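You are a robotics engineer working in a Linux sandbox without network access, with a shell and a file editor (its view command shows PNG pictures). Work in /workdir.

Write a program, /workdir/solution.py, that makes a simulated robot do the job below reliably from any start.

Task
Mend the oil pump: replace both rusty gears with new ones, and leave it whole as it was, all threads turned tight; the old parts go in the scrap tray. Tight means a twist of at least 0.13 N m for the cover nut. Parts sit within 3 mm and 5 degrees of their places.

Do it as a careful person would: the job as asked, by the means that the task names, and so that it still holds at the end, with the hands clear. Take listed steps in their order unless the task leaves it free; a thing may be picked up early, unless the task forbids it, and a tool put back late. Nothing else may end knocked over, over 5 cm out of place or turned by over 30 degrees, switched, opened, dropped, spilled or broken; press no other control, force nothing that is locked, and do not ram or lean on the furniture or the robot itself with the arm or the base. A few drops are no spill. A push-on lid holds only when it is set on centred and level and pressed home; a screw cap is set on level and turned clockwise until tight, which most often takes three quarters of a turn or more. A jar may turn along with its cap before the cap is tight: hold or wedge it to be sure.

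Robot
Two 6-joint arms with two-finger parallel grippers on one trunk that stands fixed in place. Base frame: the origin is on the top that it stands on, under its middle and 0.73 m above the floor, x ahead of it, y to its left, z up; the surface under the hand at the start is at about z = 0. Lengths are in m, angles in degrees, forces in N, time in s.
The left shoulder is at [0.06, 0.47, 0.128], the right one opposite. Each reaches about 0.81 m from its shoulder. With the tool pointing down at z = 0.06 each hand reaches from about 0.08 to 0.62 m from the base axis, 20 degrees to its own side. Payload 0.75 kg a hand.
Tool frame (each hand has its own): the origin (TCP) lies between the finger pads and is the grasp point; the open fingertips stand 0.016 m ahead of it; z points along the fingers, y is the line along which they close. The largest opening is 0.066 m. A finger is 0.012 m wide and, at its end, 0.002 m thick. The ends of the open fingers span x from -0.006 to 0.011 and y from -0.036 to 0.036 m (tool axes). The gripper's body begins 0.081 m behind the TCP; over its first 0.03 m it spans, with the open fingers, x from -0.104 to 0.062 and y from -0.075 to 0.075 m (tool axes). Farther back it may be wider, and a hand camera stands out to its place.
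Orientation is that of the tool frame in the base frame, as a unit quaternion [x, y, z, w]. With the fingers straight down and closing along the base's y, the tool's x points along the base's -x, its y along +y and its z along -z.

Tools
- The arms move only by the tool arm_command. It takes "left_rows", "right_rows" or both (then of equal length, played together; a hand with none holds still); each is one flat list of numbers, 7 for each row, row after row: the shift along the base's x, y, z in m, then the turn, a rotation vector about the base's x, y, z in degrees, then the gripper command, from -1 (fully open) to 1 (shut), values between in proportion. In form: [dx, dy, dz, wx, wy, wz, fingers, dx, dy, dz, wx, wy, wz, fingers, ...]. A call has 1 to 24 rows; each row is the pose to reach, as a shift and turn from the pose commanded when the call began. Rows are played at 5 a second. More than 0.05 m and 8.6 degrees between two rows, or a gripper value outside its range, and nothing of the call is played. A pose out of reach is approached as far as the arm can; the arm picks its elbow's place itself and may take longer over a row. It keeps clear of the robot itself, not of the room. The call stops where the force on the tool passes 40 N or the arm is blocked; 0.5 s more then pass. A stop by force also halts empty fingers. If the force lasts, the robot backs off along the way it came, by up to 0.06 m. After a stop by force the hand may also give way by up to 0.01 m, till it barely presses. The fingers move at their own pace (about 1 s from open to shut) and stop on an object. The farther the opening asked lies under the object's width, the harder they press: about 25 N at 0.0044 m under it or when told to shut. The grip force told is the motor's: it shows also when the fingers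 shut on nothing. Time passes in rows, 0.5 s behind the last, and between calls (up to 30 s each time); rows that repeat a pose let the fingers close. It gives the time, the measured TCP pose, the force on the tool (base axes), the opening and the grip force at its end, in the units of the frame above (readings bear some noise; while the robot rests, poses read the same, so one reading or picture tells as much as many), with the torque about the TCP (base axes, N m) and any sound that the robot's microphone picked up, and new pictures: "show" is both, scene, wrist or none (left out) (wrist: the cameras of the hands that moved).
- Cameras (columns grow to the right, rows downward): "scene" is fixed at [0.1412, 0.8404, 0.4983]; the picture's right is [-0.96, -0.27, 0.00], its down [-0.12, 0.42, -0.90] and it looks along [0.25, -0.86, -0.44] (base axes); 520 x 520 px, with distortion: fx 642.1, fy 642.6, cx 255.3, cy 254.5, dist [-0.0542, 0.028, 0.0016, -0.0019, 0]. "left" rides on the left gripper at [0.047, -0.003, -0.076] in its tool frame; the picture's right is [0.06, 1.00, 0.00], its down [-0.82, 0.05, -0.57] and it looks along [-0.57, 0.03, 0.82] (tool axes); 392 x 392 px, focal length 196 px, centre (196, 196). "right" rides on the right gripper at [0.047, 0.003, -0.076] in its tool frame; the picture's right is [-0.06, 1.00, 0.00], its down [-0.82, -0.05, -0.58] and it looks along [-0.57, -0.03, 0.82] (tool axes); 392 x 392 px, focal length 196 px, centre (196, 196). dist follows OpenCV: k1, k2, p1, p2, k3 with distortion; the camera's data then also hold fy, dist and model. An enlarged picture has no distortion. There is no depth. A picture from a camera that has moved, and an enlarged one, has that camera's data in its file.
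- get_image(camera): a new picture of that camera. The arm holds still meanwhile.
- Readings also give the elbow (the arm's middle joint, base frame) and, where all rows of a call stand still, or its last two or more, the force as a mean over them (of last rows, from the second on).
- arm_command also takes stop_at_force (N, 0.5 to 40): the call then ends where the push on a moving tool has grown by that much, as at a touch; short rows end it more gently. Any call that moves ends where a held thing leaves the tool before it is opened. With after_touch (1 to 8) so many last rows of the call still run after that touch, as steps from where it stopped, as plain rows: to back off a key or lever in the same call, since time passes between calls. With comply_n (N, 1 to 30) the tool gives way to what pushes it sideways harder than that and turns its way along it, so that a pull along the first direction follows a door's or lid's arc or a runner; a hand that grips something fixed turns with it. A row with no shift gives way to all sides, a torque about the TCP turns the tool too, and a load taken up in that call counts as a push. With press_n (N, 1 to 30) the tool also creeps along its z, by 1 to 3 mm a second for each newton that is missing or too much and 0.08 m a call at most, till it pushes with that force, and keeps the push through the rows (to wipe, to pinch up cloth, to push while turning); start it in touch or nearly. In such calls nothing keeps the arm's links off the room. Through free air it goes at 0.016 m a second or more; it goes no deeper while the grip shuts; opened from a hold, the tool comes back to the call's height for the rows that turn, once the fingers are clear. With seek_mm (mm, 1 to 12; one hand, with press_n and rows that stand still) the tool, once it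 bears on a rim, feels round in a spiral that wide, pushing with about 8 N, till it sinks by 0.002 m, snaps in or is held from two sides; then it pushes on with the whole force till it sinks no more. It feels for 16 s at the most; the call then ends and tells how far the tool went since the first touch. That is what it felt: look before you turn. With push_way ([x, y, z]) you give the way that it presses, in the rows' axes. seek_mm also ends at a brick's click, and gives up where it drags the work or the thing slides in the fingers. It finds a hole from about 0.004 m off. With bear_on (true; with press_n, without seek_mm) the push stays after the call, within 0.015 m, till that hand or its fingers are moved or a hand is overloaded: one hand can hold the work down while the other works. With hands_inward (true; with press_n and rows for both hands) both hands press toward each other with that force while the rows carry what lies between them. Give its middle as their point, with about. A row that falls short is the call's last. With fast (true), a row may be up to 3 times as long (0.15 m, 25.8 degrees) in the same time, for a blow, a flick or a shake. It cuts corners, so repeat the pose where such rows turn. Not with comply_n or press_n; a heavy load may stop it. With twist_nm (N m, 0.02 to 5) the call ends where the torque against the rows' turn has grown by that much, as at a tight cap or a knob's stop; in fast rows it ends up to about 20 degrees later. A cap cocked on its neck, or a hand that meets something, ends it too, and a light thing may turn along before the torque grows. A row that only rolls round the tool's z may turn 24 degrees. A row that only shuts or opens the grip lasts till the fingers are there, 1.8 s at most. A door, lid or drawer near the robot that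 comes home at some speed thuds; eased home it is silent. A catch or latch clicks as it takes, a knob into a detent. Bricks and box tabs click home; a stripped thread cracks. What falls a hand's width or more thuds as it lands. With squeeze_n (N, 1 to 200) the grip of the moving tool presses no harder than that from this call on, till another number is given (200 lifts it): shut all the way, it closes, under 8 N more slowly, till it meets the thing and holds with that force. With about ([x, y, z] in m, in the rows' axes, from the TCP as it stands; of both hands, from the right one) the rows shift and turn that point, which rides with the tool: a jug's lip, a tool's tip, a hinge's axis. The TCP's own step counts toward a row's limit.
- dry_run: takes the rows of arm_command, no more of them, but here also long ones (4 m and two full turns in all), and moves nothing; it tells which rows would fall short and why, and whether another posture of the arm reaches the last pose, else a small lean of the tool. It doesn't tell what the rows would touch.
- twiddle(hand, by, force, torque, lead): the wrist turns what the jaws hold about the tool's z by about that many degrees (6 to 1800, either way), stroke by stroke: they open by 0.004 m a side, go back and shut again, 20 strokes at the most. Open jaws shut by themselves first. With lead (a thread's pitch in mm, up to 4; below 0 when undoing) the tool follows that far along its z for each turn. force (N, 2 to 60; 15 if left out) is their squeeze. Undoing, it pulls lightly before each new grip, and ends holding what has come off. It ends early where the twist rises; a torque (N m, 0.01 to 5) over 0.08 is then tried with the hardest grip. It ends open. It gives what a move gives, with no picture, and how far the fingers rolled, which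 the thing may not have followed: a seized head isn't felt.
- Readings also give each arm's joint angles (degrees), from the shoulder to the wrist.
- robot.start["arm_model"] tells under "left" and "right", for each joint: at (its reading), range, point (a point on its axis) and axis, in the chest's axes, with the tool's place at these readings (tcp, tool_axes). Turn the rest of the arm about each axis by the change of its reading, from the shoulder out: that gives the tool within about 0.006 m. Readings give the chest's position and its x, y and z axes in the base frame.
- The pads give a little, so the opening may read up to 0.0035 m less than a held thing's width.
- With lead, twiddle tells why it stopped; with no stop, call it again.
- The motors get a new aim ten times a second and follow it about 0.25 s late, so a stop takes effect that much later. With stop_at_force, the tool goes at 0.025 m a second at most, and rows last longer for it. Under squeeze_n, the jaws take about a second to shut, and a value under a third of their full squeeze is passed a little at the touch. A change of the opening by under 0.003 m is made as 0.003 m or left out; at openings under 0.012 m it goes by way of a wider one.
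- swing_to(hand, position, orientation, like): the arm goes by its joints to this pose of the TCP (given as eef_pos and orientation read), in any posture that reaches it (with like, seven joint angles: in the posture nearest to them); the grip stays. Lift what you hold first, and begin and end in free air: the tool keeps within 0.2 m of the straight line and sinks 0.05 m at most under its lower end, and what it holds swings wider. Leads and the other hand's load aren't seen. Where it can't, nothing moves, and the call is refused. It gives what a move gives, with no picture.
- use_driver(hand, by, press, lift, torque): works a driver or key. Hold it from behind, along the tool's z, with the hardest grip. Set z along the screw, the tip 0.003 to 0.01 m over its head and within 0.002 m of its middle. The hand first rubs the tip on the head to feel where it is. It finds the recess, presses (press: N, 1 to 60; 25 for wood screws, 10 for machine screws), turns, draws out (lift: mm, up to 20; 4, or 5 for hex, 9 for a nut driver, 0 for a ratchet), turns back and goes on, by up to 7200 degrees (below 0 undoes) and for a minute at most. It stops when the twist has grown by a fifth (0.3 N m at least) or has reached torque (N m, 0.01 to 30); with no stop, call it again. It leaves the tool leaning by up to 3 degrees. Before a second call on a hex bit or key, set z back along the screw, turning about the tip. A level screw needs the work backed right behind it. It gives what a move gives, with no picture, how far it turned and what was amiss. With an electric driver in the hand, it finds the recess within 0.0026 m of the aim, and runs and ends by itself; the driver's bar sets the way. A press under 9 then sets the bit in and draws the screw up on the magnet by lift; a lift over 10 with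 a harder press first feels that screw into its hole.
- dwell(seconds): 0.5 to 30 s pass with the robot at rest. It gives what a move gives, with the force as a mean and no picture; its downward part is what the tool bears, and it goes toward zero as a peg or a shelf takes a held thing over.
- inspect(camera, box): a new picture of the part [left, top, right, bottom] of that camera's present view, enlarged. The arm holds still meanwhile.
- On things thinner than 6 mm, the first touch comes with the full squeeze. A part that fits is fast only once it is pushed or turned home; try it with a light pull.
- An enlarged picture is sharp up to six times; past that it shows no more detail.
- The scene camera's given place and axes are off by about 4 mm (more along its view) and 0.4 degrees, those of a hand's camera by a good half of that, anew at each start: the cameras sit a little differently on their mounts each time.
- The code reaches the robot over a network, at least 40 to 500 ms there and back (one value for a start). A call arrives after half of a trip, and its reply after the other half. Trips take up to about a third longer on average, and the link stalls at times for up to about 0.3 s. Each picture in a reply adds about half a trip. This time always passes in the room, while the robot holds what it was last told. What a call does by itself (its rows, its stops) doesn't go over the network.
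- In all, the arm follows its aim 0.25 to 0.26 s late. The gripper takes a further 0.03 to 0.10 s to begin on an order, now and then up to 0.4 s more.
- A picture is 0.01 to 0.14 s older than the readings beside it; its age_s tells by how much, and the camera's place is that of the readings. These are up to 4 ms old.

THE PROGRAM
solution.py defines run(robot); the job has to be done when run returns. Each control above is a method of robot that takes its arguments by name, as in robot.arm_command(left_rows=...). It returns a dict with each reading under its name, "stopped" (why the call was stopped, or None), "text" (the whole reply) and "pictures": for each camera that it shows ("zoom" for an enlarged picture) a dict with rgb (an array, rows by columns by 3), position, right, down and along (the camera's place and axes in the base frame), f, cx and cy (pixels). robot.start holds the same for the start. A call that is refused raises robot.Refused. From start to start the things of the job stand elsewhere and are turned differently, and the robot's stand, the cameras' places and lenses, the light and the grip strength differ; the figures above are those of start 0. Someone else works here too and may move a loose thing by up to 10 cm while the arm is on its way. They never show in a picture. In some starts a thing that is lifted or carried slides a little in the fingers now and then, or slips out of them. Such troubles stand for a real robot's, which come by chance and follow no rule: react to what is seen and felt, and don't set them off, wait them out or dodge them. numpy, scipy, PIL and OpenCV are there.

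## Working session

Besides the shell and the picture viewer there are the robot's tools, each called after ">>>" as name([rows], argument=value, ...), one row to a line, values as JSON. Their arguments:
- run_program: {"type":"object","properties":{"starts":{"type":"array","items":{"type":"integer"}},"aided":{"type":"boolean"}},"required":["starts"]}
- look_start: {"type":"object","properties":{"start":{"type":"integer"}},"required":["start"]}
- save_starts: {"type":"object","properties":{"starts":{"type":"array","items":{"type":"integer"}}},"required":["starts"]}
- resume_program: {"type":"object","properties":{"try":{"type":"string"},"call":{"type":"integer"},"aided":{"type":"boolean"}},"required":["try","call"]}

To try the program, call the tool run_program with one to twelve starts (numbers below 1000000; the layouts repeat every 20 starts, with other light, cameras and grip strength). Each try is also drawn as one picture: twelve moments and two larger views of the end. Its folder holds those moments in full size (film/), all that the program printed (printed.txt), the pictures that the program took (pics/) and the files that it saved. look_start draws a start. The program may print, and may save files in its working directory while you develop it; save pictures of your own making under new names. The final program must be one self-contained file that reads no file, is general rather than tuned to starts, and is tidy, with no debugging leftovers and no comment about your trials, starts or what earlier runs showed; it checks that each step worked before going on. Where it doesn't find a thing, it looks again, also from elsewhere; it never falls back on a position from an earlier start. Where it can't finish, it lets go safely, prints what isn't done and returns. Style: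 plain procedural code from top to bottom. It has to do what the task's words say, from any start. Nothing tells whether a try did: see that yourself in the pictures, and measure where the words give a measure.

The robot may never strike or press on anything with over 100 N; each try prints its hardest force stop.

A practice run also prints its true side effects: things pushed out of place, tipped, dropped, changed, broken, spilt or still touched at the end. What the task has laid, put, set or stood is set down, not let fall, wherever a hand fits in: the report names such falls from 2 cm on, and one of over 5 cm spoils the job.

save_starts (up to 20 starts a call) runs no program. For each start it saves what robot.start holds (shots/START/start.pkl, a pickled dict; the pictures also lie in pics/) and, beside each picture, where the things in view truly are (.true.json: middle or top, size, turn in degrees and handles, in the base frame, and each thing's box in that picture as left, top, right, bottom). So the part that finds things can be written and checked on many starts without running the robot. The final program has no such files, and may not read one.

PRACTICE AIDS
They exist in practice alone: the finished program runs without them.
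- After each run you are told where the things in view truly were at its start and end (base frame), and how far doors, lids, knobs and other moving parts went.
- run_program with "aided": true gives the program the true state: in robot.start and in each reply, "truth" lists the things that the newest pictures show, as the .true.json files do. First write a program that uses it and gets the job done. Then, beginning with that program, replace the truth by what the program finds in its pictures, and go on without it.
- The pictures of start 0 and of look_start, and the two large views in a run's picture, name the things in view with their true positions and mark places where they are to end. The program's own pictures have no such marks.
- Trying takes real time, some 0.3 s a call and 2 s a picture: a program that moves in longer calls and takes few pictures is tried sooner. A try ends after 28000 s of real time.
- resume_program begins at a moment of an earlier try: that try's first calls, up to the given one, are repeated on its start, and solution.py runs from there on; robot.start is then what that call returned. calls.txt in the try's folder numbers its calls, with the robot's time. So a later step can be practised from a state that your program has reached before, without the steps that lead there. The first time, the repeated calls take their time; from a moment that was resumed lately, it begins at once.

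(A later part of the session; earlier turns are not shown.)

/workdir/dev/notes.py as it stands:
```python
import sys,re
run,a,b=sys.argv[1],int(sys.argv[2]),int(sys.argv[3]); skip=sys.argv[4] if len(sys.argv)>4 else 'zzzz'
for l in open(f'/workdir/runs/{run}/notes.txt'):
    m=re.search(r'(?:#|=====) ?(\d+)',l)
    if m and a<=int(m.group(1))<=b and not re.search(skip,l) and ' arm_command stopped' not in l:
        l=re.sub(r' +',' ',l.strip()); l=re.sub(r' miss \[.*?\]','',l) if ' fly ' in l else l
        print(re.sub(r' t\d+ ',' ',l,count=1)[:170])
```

View /workdir/tmp/a.png

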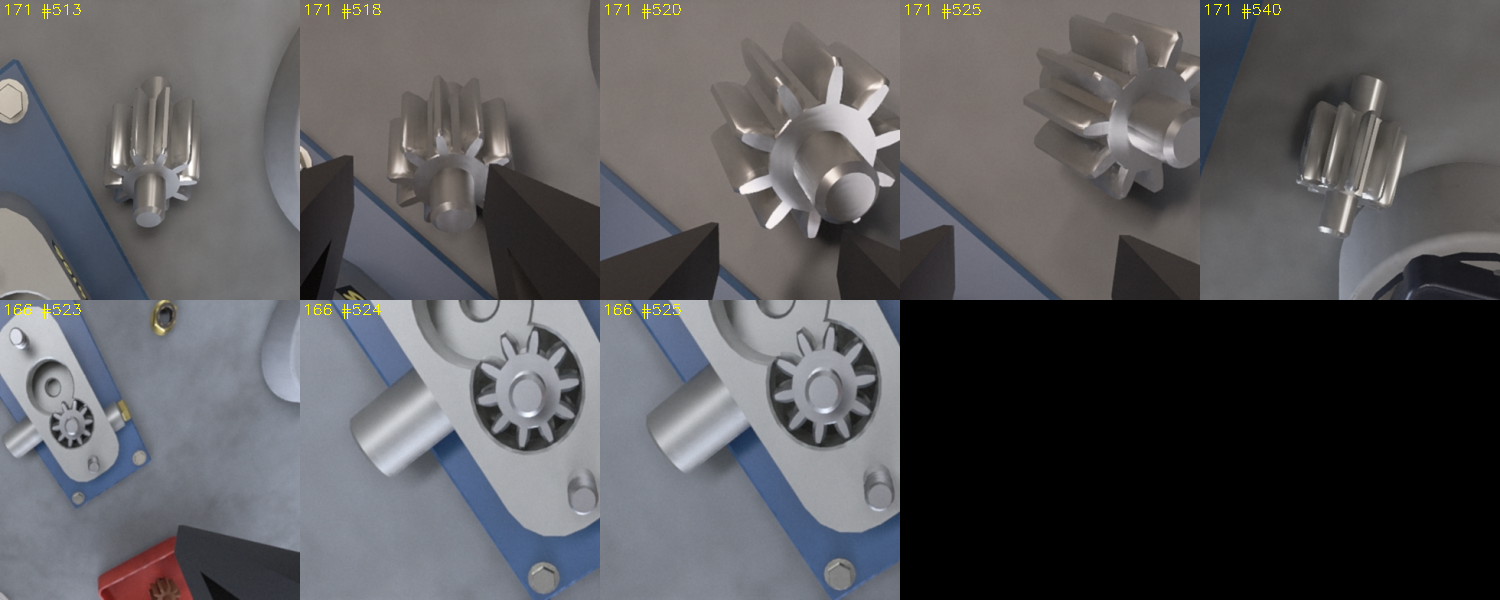

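```bash
cd /workdir; python3 dev/notes.py 027_start166 524 526 'detect|choose' | cut -c1-140; grep -h "WHERE.*gear" runs/0{18,24,25,27}_*/notes.txt | grep -oE "\[[-0-9. ,]+\], [0-9]+" | sort -u | awk '{z=$3+0; t=$4+0; if(t>90)t=180-t; if(t>5) print (z<30?"low":"high"), int(t/10+.5)*10}' | sort | uniq -c
```

```text
#524 recognise gear True 0.27 (-49.3 39.3 17.7 y-4.5 t91.1) ERR [ -7.2 39.6 -21.9] y2 tilt 0
#525 confirm gear True from (-47.4 39.6 17.0 y-5.2 t90.0)
#525 hunt gear(-49.3 39.3 18.7 y-148.5 t91.1)ERR [ -7.2 39.6 -20.8] y2 tilt 0 cpu 176.2
# 526 get_image taken
#526 WHERE bright gear [([-15.0, -0.0, 39.0], 0), ([-291.0, -62.0, 18.0], 90)]
PRINT #526 Trying again: no hand can get at the gear.
      1 high 20
      2 high 30
      2 high 50
      5 high 90
      2 low 50
     35 low 90
```

```bash
cd /workdir && ls src dev && wc -l src/* solution.py
```

```text
dev:
d1.py
d2.py
d3.py
d4.py
dbg.py
e1.py
e2.py
e3.py
e4.py
e5.py
e6.py
e7.py
e8.py
e9.py
ed.py
f1.py
f2.py
f3.py
f4.py
f5.py
final.sh
fits.py
full.py
g1.py
g10.py
g11.py
g12.py
g2.py
g3.py
g4.py
g5.py
g6.py
g7.py
g8.py
g9.py
h1.py
h2.py
h3.py
h4.py
h5.py
h6.py
hem.py
inject.py
k1.py
k2.py
k3.py
k4.py
k5.py
k6.py
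k7.py
k8.py
kin0.py
l1.py
lb0.py
lb1.py
lb2.py
lb3.py
lib.py
lib0.py
lyviews.py
m1.py
m2.py
m3.py
m4.py
map.py
mc.py
mc2.py
mc3.py
mc4.py
mk.sh
mont.py
n1.py
n2.py
notes.py
nuts2.py
p10.py
p11.py
p12.py
p13.py
pick.py
pics.py
prob.py
rp.py
second.py
setup.py
sheet.py
sheet2.py
shops.py
sum.py
t1.py
t2.py
vis0.py

src:
10_base.py
20_shapes.py
30_models.py
40_fit.py
50_arm.py
60_look.py
70_plan.py
80_work.py
   146 src/10_base.py
    91 src/20_shapes.py
   211 src/30_models.py
   144 src/40_fit.py
   278 src/50_arm.py
   209 src/60_look.py
   194 src/70_plan.py
   496 src/80_work.py
  1769 solution.py
  3538 total
```

```bash
cd /workdir && cat src/80_work.py
```

```text
# ---------------------------------------------------------------- finding things

NOWHERE = flat(0, 0, -1)


def add_thing(shop, kind, pose, rusty=False):
    thing = SimpleNamespace(kind=kind, pose=pose, doubt=STANDING, rusty=rusty, tries=[])
    shop.things.append(thing)
    return thing


def places_taken(shop, thing):
    return [other.pose for other in shop.things if other.kind is thing.kind and other is not thing]


def has_its_colour(arm, thing):
    if thing.kind is GEAR:
        return looks_rusty(look_at(arm, thing, 0.004), thing) == thing.rusty
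    return not (thing.kind is NUT and fallen(thing)) or brass_share(look_at(arm, thing, 0.004), thing) > 0.75


def can_be_there(shop, thing, pose):
    """Whether a pose keeps a thing out of the table, the pump's walls, tall things and its twin."""
    corners, floor = apply(pose, thing.kind.corners), 0
    if room(corners.mean(0), PUMP_SOLIDS) < 0.003:
        in_bore = thing.kind is GEAR and (np.abs(corners.mean(0)[:2]) < (BORE_X + 0.012, 0.012)).all()
        floor = GEAR_SEAT + 0.025 * np.sin(tilt_of(pose) * RAD) if in_bore else BODY_TOP
    return (corners[:, 2].min() > floor - 0.009 and on_map(shop.tall, corners).min() < 0.02
            and all(apart(pose, other) > 0.015 for other in places_taken(shop, thing)))


def confirm(shop, arm, thing, pose):
    """Whether a closer picture shows the thing near a pose, and not its twin or a drawing of it."""
    before, thing.pose = thing.pose, pose
    found = (recognise(shop, arm, thing, 0.008, LOOSE, 0.04 * fallen(thing))
             and can_be_there(shop, thing, thing.pose) and has_its_colour(arm, thing))
    thing.pose = raised(thing.pose, max(0, -lowest(thing.kind, thing.pose))) if found else before
    return found


def pick_out(shop, arm, view, thing, last):
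    """Find a thing anywhere on the table in a picture, or in a closer one on top of others near its last place."""
    kind, taken, solids = thing.kind, places_taken(shop, thing), PUMP_SOLIDS + solids_of(shop, [thing])
    view = likely_parts(view, thing)
    sightings = [sighting for poses in stances(kind) for sighting in detect(view, kind, poses, taken, solids)]
    if kind is not TRAY and apart(view.pose, last) < 0.14:
        top = 0.085 if norm(last[:2, 3]) < 0.12 else 0.03
        view = likely_parts(look_at(arm, thing, min(80 * kind.step, 0.14), flat(*last[:2, 3], top / 2)), thing)
        for poses in tumbled(kind, top):
            sightings += detect(view, kind, poses, taken, solids, last[:2, 3], 0.04, 4)
    sightings.sort(key=lambda sighting: -sighting[0])
    return any(confirm(shop, arm, thing, pose) for _, pose in sightings[:10])


def hunt(shop, thing):
    """Look for a thing from place after place, beginning where it was last known to be."""
    kind, last = thing.kind, thing.pose
    arms = [shop.busy] if shop.busy.load else shop.arms
    thing.pose = last if kind is TRAY else NOWHERE
    points = apply(footing(shop.busy), lattice([0.24, 0.44, 0], 0.04) + (0.25, 0, 0))
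    points = points[np.argsort(norm(points[:, :2] - last[:2, 3], axis=1) + 0.15 * (points[:, 0] * last[0, 3] < 0))]
    points = np.vstack([last[:3, 3] * [1, 1, 0], points[on_map(shop.tall, points) < 0]])
    for distance in (kind.seen_from, 0.8 * kind.seen_from):
        unseen = np.ones(len(points), bool)
        for index, point in enumerate(points):
            height = kind.height + 0.04 * (norm(point) < 0.08)
            arm = unseen[index] and go_and_see(shop, point + (0, 0, height), distance, arms)
            if not arm:
                continue
            view = look(arm, WHOLE if kind is TRAY else AHEAD)
            if norm(point) < 0.1:
                sight_pump(shop, arm, view)
            if pick_out(shop, arm, view, thing, last):
                turns = round(wrapped(yaw_of(last) - yaw_of(thing.pose)) / kind.period)
                thing.pose = thing.pose @ flat(0, 0, 0, turns * kind.period)
                return
            corners = apply(inv(view.pose), points[:, None] + kind.corners[::3])
            shown = (sample(view.clear, project(view, corners)) * (corners[..., 2] < 0.15 + 1.3 * distance)).all(1)
            unseen &= ~shown | hidden(points + (0, 0, 0.01), view.pose[:3, 3], PUMP_SOLIDS)
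    raise Stuck(f"the {kind.name} is nowhere to be seen")


def find_pump(shop, arm):
    """Make the pump's frame the one that everything is reckoned in."""
    for x, y in ((0.24, -0.12), (0.24, -0.24), (0.24, 0.0), (0.16, -0.12), (0.32, -0.12)):
        move(arm, hand_down((x, y, 0.28), 90))
        view = look(arm, WHOLE)
        poses = [flat(0, 0, 0, yaw) for yaw in range(-135, -44, 6)]
        score, pose = search(view, closed_pump_edges, poses, (0.24, 0), 0.16, 0.004, 1.5)[0]
        arm.base = inv(pose)
        view.pose = tool_pose(arm) @ arm.mount
        if score > 0.44 and sight_pump(shop, arm, view):
            return
        arm.base = np.eye(4)
    raise Stuck("the pump is nowhere to be seen")


def survey(shop):
    """Get to know both arms on the pump, map the table and find the tray and the new gears."""
    left, right = shop.arms
    stand_by(shop, left)
    find_pump(shop, right)
    left.base = footing(right)
    bare, gears, trays = np.zeros(CELLS.shape[:2], bool), [], []
    for arm, side in ((right, -1), (left, 1)):
        if not any(go_and_see(shop, (0, 0, BODY_TOP), distance, [arm]) and sight_pump(shop, arm, look(arm))
                   for distance in (0.13, 0.17, 0.1)):
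            raise Stuck(f"the {arm.name} hand does not see the pump")
        for y, z in ((0.03, 0.22), (0.13, 0.28), (0.25, 0.28), (0.38, 0.28)):
            travel(shop, arm, footing(arm) @ hand_down((0.24, side * y, z), -90 * side))
            view = look(arm, WHOLE)
            sight_pump(shop, arm, view)
            trays += detect(view, TRAY, upright(TRAY), []) if arm is left else []
            for box in (UPPER_LEFT, UPPER_RIGHT):
                view = look(arm, box)
                bare |= bare_table(view)
                gears += detect(view, GEAR, upright(GEAR), [gear.pose for gear in shop.old_gears])
    bare = cv2.morphologyEx(bare.astype(np.uint8), cv2.MORPH_CLOSE, np.ones((3, 3), np.uint8)) > 0
    shop.clutter = depth_into(~bare)
    shop.tall = depth_into(~bare & (depth_into(shop.clutter > 0.085) > -0.12))
    first_of(shop, shop.tray, trays)
    for gear in shop.new_gears:
        first_of(shop, gear, gears)


def first_of(shop, thing, sightings):
    """Take a thing to be at the best sighting that is not yet taken, or else hunt for it."""
    fresh = [(quality, pose) for quality, pose in sightings if can_be_there(shop, thing, pose)
             and all(apart(pose, other) > 0.03 for other in places_taken(shop, thing))]
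    if fresh:
        thing.pose = levelled(max(fresh, key=lambda sighting: sighting[0])[1])
    else:
        thing.doubt = LOOSE
        hunt(shop, thing)


# ---------------------------------------------------------------- handling parts

def close_on(arm, thing, hold):
    """Shut the fingers on a thing that stands between them."""
    kind, goal = thing.kind, thing.pose @ inv(hold)
    for within in (0.0012, 0.002, 0.003):
        if settle(arm, goal, kind.pad, within, within):
            break
        if within == 0.003 or tool_pose(arm)[2, 3] - goal[2, 3] > 0.006:
            raise Lost(f"the fingers do not get to the {kind.name}")
    set_fingers(arm, 0)
    if not -0.002 < arm.width - kind.width - extra_width(kind, hold) < (0.004 if fallen(thing) else 0.002):
        raise Lost(f"the fingers missed the {kind.name}")


def take_hold(shop, thing, places):
    """Look at a thing from above and from close by, and grip it so that it can go to one of places(arm)."""
    _, arm, thing.pose, hold = choose_grip(shop, thing, places)
    if not arm:
        raise Lost(f"no hand can get at the {thing.kind.name}")
    thing.tries.append(thing.pose @ inv(hold))
    arm.opening = thing.kind.opening + extra_width(thing.kind, hold)
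    open_to(arm, arm.opening)
    travel(shop, arm, cruising(raised(thing.pose @ inv(hold), 0.02)))
    if on_pump(thing.pose):
        sight_pump(shop, arm, look(arm))
    if not recognise(shop, arm, thing, 0.016):
        raise Lost(f"the {thing.kind.name} is not in its place")
    above = hovering(thing.kind, thing.pose, hold)
    if cramp(shop, arm, raised(above, 0.004), arm.width, thing) == np.inf:
        raise Lost(f"the {thing.kind.name} has to be taken another way")
    move(arm, above, speed=0.03)
    if not recognise(shop, arm, thing, 0.005):
        raise Lost(f"the {thing.kind.name} is not between the fingers")
    close_on(arm, thing, hold)
    thing.tries.clear()
    return arm


def lift(arm, thing):
    """Draw a gripped thing straight up, clear of the pump, and see how it sits in the hand."""
    here = tool_pose(arm)
    arm.load, arm.hold = thing, inv(here) @ thing.pose
    arm.hold[1, 3] -= apply(arm.hold, apply(inv(arm.hold), thing.kind.pad) * (0, 0, 1))[1]
    goal = cruising(here, thing, arm.hold)
    move(arm, goal, speed=0.05 if on_pump(thing.pose) else 0.1)
    if goal[2, 3] - tool_pose(arm)[2, 3] > 0.012 or not measure_hold(arm):
        lower(arm, here)
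        raise Lost(f"the {thing.kind.name} does not come up as it should")


def let_go(arm):
    """Open the fingers on a thing that rests on something, and draw them away."""
    arm.load = None
    rest(arm)
    set_fingers(arm, max(arm.width, arm.opening))
    if tool_pose(arm)[2, 3] < 2 * CRUISE:
        move(arm, cruising(raised(tool_pose(arm), 0.02)), speed=0.1)


def set_down(shop, arm, places):
    """Set the load on the table or in the tray, at the easiest of some places."""
    thing = arm.load
    cost, place = choose_place(shop, arm, thing, arm.hold, places)
    if cost == np.inf:
        raise Stuck(f"the {thing.kind.name} cannot be set down")
    travel(shop, arm, raised(place @ inv(arm.hold), 0.02))
    measure_hold(arm)
    move(arm, raised(place @ inv(arm.hold), 0.006), speed=0.06)
    lower(arm, place @ inv(arm.hold))
    let_go(arm)
    if tilt_of(place) > 100:
        raise Lost(f"the {thing.kind.name} is only half turned over")
    if tilt_of(place) < 80:
        thing.pose, thing.doubt = flat(*thing.pose[:2, 3], lowest(thing.kind, place), yaw_of(thing.pose)), STANDING
    if not recognise(shop, arm, thing, 0.01):
        shop.clutter = np.maximum(shop.clutter, 0.015 - norm(CELLS - place[:3, 3], axis=2), dtype=np.float32)
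        raise Lost(f"the {thing.kind.name} did not stay where it was set down")


def fit_in(shop, arm, places, entry, push):
    """Bring the load home on the pump and let it go; it meets its guides at entry above its place."""
    thing, kind = arm.load, arm.load.kind
    cost, place = choose_place(shop, arm, thing, arm.hold, places)
    shifts = np.vstack([np.zeros((3, 2)), ngon(0, 0, kind.play, 4), ngon(0, 0, 2 * kind.play, 5)])
    if cost < np.inf:
        asides = [(-0.02, 0.05, 0), (-0.02, -0.05, 0)] if kind is COVER else []
        peeks = [cruising(place @ inv(arm.hold) @ frame(aside), thing, arm.hold) for aside in [*asides, (0, 0, 0)]]
        travel(shop, arm, min(peeks, key=lambda pose: strain(arm, pose) + cramp(shop, arm, pose, arm.width, thing) > 6))
        measure_hold(arm)
        sight_pump(shop, arm, look(arm))
        fly(shop, arm, cruising(place @ inv(arm.hold), thing, arm.hold))
    for shift in shifts if cost < np.inf else ():
        move(arm, raised(place @ inv(arm.hold), entry + 0.004), speed=0.06)
        measure_hold(arm)
        sight_pump(shop, arm, look(arm))
        goal = nudged(place, (*shift, 0)) @ inv(arm.hold)
        if slant_of(goal) > 35:
            break
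        poised = tool_pose(arm, reach(arm, raised(goal, entry), arm.joints) - 0.4 * SHOULDER)
        settle(arm, poised, arm.hold[:3, 3], 0.6 * kind.play, 0.0017)
        height = lower(arm, goal, push)
        if 0.002 < height < entry - 0.0015:
            wiggle(arm)
            height = lower(arm, goal, push)
        if height < 0.0025:
            let_go(arm)
            thing.pose, thing.doubt = place, STANDING
            return place
        move(arm, raised(tool_pose(arm), entry + 0.003 - height), speed=0.05)
    set_down(shop, arm, free_places(shop, arm, thing))
    raise Lost(f"the {kind.name} does not go into its place as it is held")


def is_home(shop, arm, thing, place, within):
    """Whether a thing is seen to sit level in its place, from where the hand is or else from higher up."""
    for distance in (0, 0.06):
        thing.pose = place
        if distance:
            go_and_see(shop, (*place[:2, 3], STUD_TOP), distance, [arm])
        sight_pump(shop, arm, look(arm))
        if (recognise(shop, arm, thing, 0.008, LOOSE)
                and norm(thing.pose[:3, 3] - place[:3, 3]) < within and tilt_of(thing.pose) < 4):
            thing.pose = flat(*place[:3, 3], yaw_of(thing.pose))
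            return True
    return False


# ---------------------------------------------------------------- screwing

def stroke(arm, nut, angle, **options):
    """Turn a gripped nut, anticlockwise for angles above zero, and keep track of it."""
    before = wrist(arm)
    reply = roll(arm, arm.command, angle, **options)
    turned = before - wrist(arm)
    nut.pose = nut.pose @ flat(0, 0, turned / 360 * PITCH, turned)
    nut.pose[2, 3] = np.clip(nut.pose[2, 3], COVER_TOP, NUT_FREE)
    if abs(arm.width - NUT.width) > 0.002:
        raise Lost("the fingers slipped off the nut")
    return reply


def regrip(shop, arm, nut, way):
    """Open, wind the wrist back for a long stroke that way, and take the nut by its flats again."""
    open_to(arm, NUT.opening)
    back = 60 * max(0, (WRIST_ROOM + 10 - way * wrist(arm)) // 60)
    if roll(arm, aim(arm, arm.joints), -way * back)["stopped"] or not recognise(shop, arm, nut, 0.006, ON_STUD):
        raise Lost("the nut is not between the fingers")
    nut.pose = flat(np.sign(nut.pose[0, 3]) * STUD_X, 0, nut.pose[2, 3], yaw_of(nut.pose))
    close_on(arm, nut, min(NUT.holds[0], key=lambda hold: norm(gap(nut.pose @ inv(hold), tool_pose(arm)))))


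def unscrew(shop, arm, nut):
    """Turn a gripped nut off its stud, till a light pull lifts it."""
    stroke(arm, nut, 16, step=4)
    for _ in range(16):
        angle = max(0, wrist(arm) + WRIST_ROOM)
        stroke(arm, nut, angle, rise=np.clip(NUT_FREE - nut.pose[2, 3], 0, angle / 360 * PITCH))
        if nut.pose[2, 3] > NUT_FREE - 0.0003:
            here = tool_pose(arm)
            move(arm, raised(here, 0.007), speed=0.03, least=np.inf)
            if tool_pose(arm)[2, 3] - here[2, 3] > 0.004:
                nut.pose = tool_pose(arm) @ inv(here) @ nut.pose
                return
        regrip(shop, arm, nut, 1)
    raise Stuck("a cover nut does not come off")


def twist_on(arm, reply):
    return reply[arm.name + "_moment"][2]


def screw_down(shop, arm, nut):
    """Run a gripped nut down its stud, slowly at the end, and turn it tight."""
    to_go, drags = (nut.pose[2, 3] - COVER_TOP) / PITCH * 360, [0.04]
    for _ in range(20):
        if nut.pose[2, 3] > NUT_FREE - 0.0008:
            lower(arm, tool_pose(arm))
        angle = max(0, WRIST_ROOM - wrist(arm))
        if to_go > 340:
            angle = min(angle, to_go - 240)
            reply = stroke(arm, nut, -angle, twist_nm=0.2, rise=-angle / 360 * PITCH)
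        else:
            reply = stroke(arm, nut, -angle, step=5, twist_nm=0.1)
        to_go -= angle
        if not reply["stopped"]:
            drags.append(abs(twist_on(arm, reply)))
        elif tighten(arm, nut, max(0.04, np.median(drags))):
            return
        regrip(shop, arm, nut, -1)
    raise Stuck("a cover nut does not get tight")


def tighten(arm, nut, drag):
    """Turn in small steps till the twist, less the wrist's drag, is well past TIGHT or the fingers give."""
    width, twists = arm.width, [0, 0]
    while (min(twists[-2:]) < 1.3 * TIGHT and len(twists) < 16
           and arm.width < width + 0.00035 and wrist(arm) < WRIST_ROOM + 20):
        twists.append(twist_on(arm, stroke(arm, nut, -2)) - drag)
    return sorted(twists)[-2] > 1.15 * TIGHT


# ---------------------------------------------------------------- the steps of the job

def put_aside(shop, thing, places=free_places):
    """Take a part off the pump, or from wherever it lies, and set it on the bare table."""
    arm = take_hold(shop, thing, lambda arm: places(shop, arm, thing))
    if on_stud(thing):
        unscrew(shop, arm, thing)
    lift(arm, thing)
    set_down(shop, arm, places(shop, arm, thing))


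def pick_up(shop, thing, places):
    """Lift a thing that is to go to one of the places; one that has fallen over is stood up first."""
    if thing.kind is GEAR and fallen(thing) and hemmed_in(shop, thing):
        put_aside(shop, thing, lying_places)
    if fallen(thing):
        put_aside(shop, thing)
    arm = take_hold(shop, thing, lambda arm: places)
    lift(arm, thing)
    return arm


def in_tray(shop, gear):
    middle = apply(inv(shop.tray.pose) @ gear.pose, (0, 0, GEAR_HEIGHT / 2))
    return (np.abs(middle) < (0.078, 0.053, TRAY_HEIGHT)).all()


def tray_places(shop, gear):
    others = solids_of(shop, [gear, shop.tray])
    spots = [shop.tray.pose @ flat(side * x, y, TRAY_FLOOR)
             for x in (0.03, 0.05) for side in (1, -1) for y in (0.012, -0.012)]
    roomy = [spot for spot in spots if room(raised(spot, 0.02)[None, :3, 3], others)[0] > 0.028]
    return [spot @ flat(0, 0, 0, yaw) for spot in roomy[:4] for yaw in range(0, 360, 45)]


def find_tray(shop, arm):
    """Measure the tray anew; if it has been moved, what is in it has gone along."""
    before = shop.tray.pose
    if not recognise(shop, arm, shop.tray, 0.02):
        hunt(shop, shop.tray)
    turn = wrapped(yaw_of(shop.tray.pose) - yaw_of(before), TRAY.period)
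    shop.tray.pose = flat(*shop.tray.pose[:2, 3], 0, yaw_of(before) + turn)
    for gear in shop.scrapped:
        gear.pose = shop.tray.pose @ inv(before) @ gear.pose


def scrap(shop, gear):
    """Stand a rusty gear in the scrap tray."""
    if not in_tray(shop, gear):
        arm = pick_up(shop, gear, tray_places(shop, gear))
        cost, place = choose_place(shop, arm, gear, arm.hold, tray_places(shop, gear))
        if cost < np.inf:
            travel(shop, arm, raised(place @ inv(arm.hold), CRUISE + 0.02))
        find_tray(shop, arm)
        set_down(shop, arm, tray_places(shop, gear))
    find_tray(shop, shop.busy)
    if not in_tray(shop, gear):
        raise Lost("the rusty gear is not in the tray")
    shop.scrapped.append(gear)


def fit_gear(shop, gear, seat):
    places = [seat @ flat(0, 0, 0, yaw) for yaw in range(0, 360, GEAR.period)]
    arm = pick_up(shop, gear, places)
    place = fit_in(shop, arm, places, BODY_TOP - GEAR_SEAT - 0.014, 0.011)
    if not is_home(shop, arm, gear, place, 0.0025):
        raise Lost("the new gear is not seated")


def fit_cover(shop, cover):
    place = flat(0, 0, BODY_TOP)
    arm = pick_up(shop, cover, [place])
    fit_in(shop, arm, [place], STUD_TOP - BODY_TOP, 0.011)
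    if not is_home(shop, arm, cover, place, 0.002):
        raise Lost("the cover is not seated")


def fit_nut(shop, nut, x):
    """Set a nut on the stud at x and screw it tight."""
    places = [flat(x, 0, NUT_FREE, yaw) for yaw in range(0, 360, 30)]
    if not on_stud(nut):
        fit_in(shop, pick_up(shop, nut, places), places, STUD_TOP - NUT_FREE, 0.006)
    arm = take_hold(shop, nut, lambda arm: places)
    screw_down(shop, arm, nut)
    let_go(arm)
    if not is_home(shop, arm, nut, flat(x, 0, COVER_TOP, yaw_of(nut.pose)), 0.002):
        put_aside(shop, nut)
        raise Lost("the nut did not go down to the cover")


def attempt(shop, step, thing, *arguments):
    """Do a step with a part; when the part gets lost, find it and begin the step again."""
    for _ in range(10):
        first = thing.pose
        try:
            return step(shop, thing, *arguments)
        except Lost as trouble:
            print(f"Trying again: {trouble}.")
            let_go(shop.busy)
            thing.doubt = LOOSE
            near = [pose for pose in (thing.pose, first) if apart(pose, tool_pose(shop.busy)) < 0.06]
            if not any(confirm(shop, shop.busy, thing, pose) for pose in near):
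                hunt(shop, thing)
    raise Stuck(f"every try with the {thing.kind.name} has failed")


def open_shop(robot):
    """The arms and all the things of the job, as far as they are known before looking."""
    arms = [make_arm(robot, name) for name in ("left", "right")]
    nowhere = np.full(CELLS.shape[:2], -1, np.float32)
    shop = SimpleNamespace(arms=arms, busy=arms[1], things=[], scrapped=[], clutter=nowhere, tall=nowhere)
    for arm in arms:
        arm.lens = view_of(robot.start["pictures"][arm.name])
        if not calibrate_mount(arm, arm.lens):
            calibrate_mount(arm, look(arm, WHOLE))
    shop.seats = [flat(-BORE_X, 0, GEAR_SEAT), flat(BORE_X, 0, GEAR_SEAT, 18)]
    shop.cover = add_thing(shop, COVER, flat(0, 0, BODY_TOP))
    shop.nuts = [add_thing(shop, NUT, flat(x, 0, COVER_TOP)) for x in (-STUD_X, STUD_X)]
    shop.old_gears = [add_thing(shop, GEAR, seat, rusty=True) for seat in shop.seats]
    shop.new_gears = [add_thing(shop, GEAR, NOWHERE) for _ in shop.seats]
    shop.tray = add_thing(shop, TRAY, NOWHERE)
    return shop


def give_up(shop):
    """Set down what is held, open the hand and take it away."""
    arm = shop.busy
    with suppress(Stuck, Lost, arm.robot.Refused):
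        if arm.load:
            move(arm, cruising(tool_pose(arm), arm.load, arm.hold), speed=0.05)
            set_down(shop, arm, free_places(shop, arm, arm.load))
    with suppress(Stuck, Lost, arm.robot.Refused):
        if arm.load:
            lower(arm, raised(tool_pose(arm), -lowest(arm.load.kind, arm.load.pose)))
    with suppress(Stuck, arm.robot.Refused):
        let_go(arm)


def run(robot):
    shop = open_shop(robot)
    steps = [*[("take off a cover nut", put_aside, nut) for nut in shop.nuts],
             ("take off the cover", put_aside, shop.cover),
             *[("scrap a rusty gear", scrap, gear) for gear in shop.old_gears],
             *[("fit a new gear", fit_gear, gear, seat) for gear, seat in zip(shop.new_gears, shop.seats)],
             ("put the cover back", fit_cover, shop.cover),
             *[("tighten a cover nut", fit_nut, nut, x) for nut, x in zip(shop.nuts[::-1], (STUD_X, -STUD_X))]]
    try:
        survey(shop)
        while steps:
            attempt(shop, *steps[0][1:])
            steps.pop(0)
        stand_by(shop, shop.busy)
        print("The pump is mended.")
    except (Stuck, robot.Refused) as trouble:
        print(f"Stopped: {trouble}. Not done: {'; '.join(step[0] for step in steps) or 'nothing'}.")
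        give_up(shop)
```

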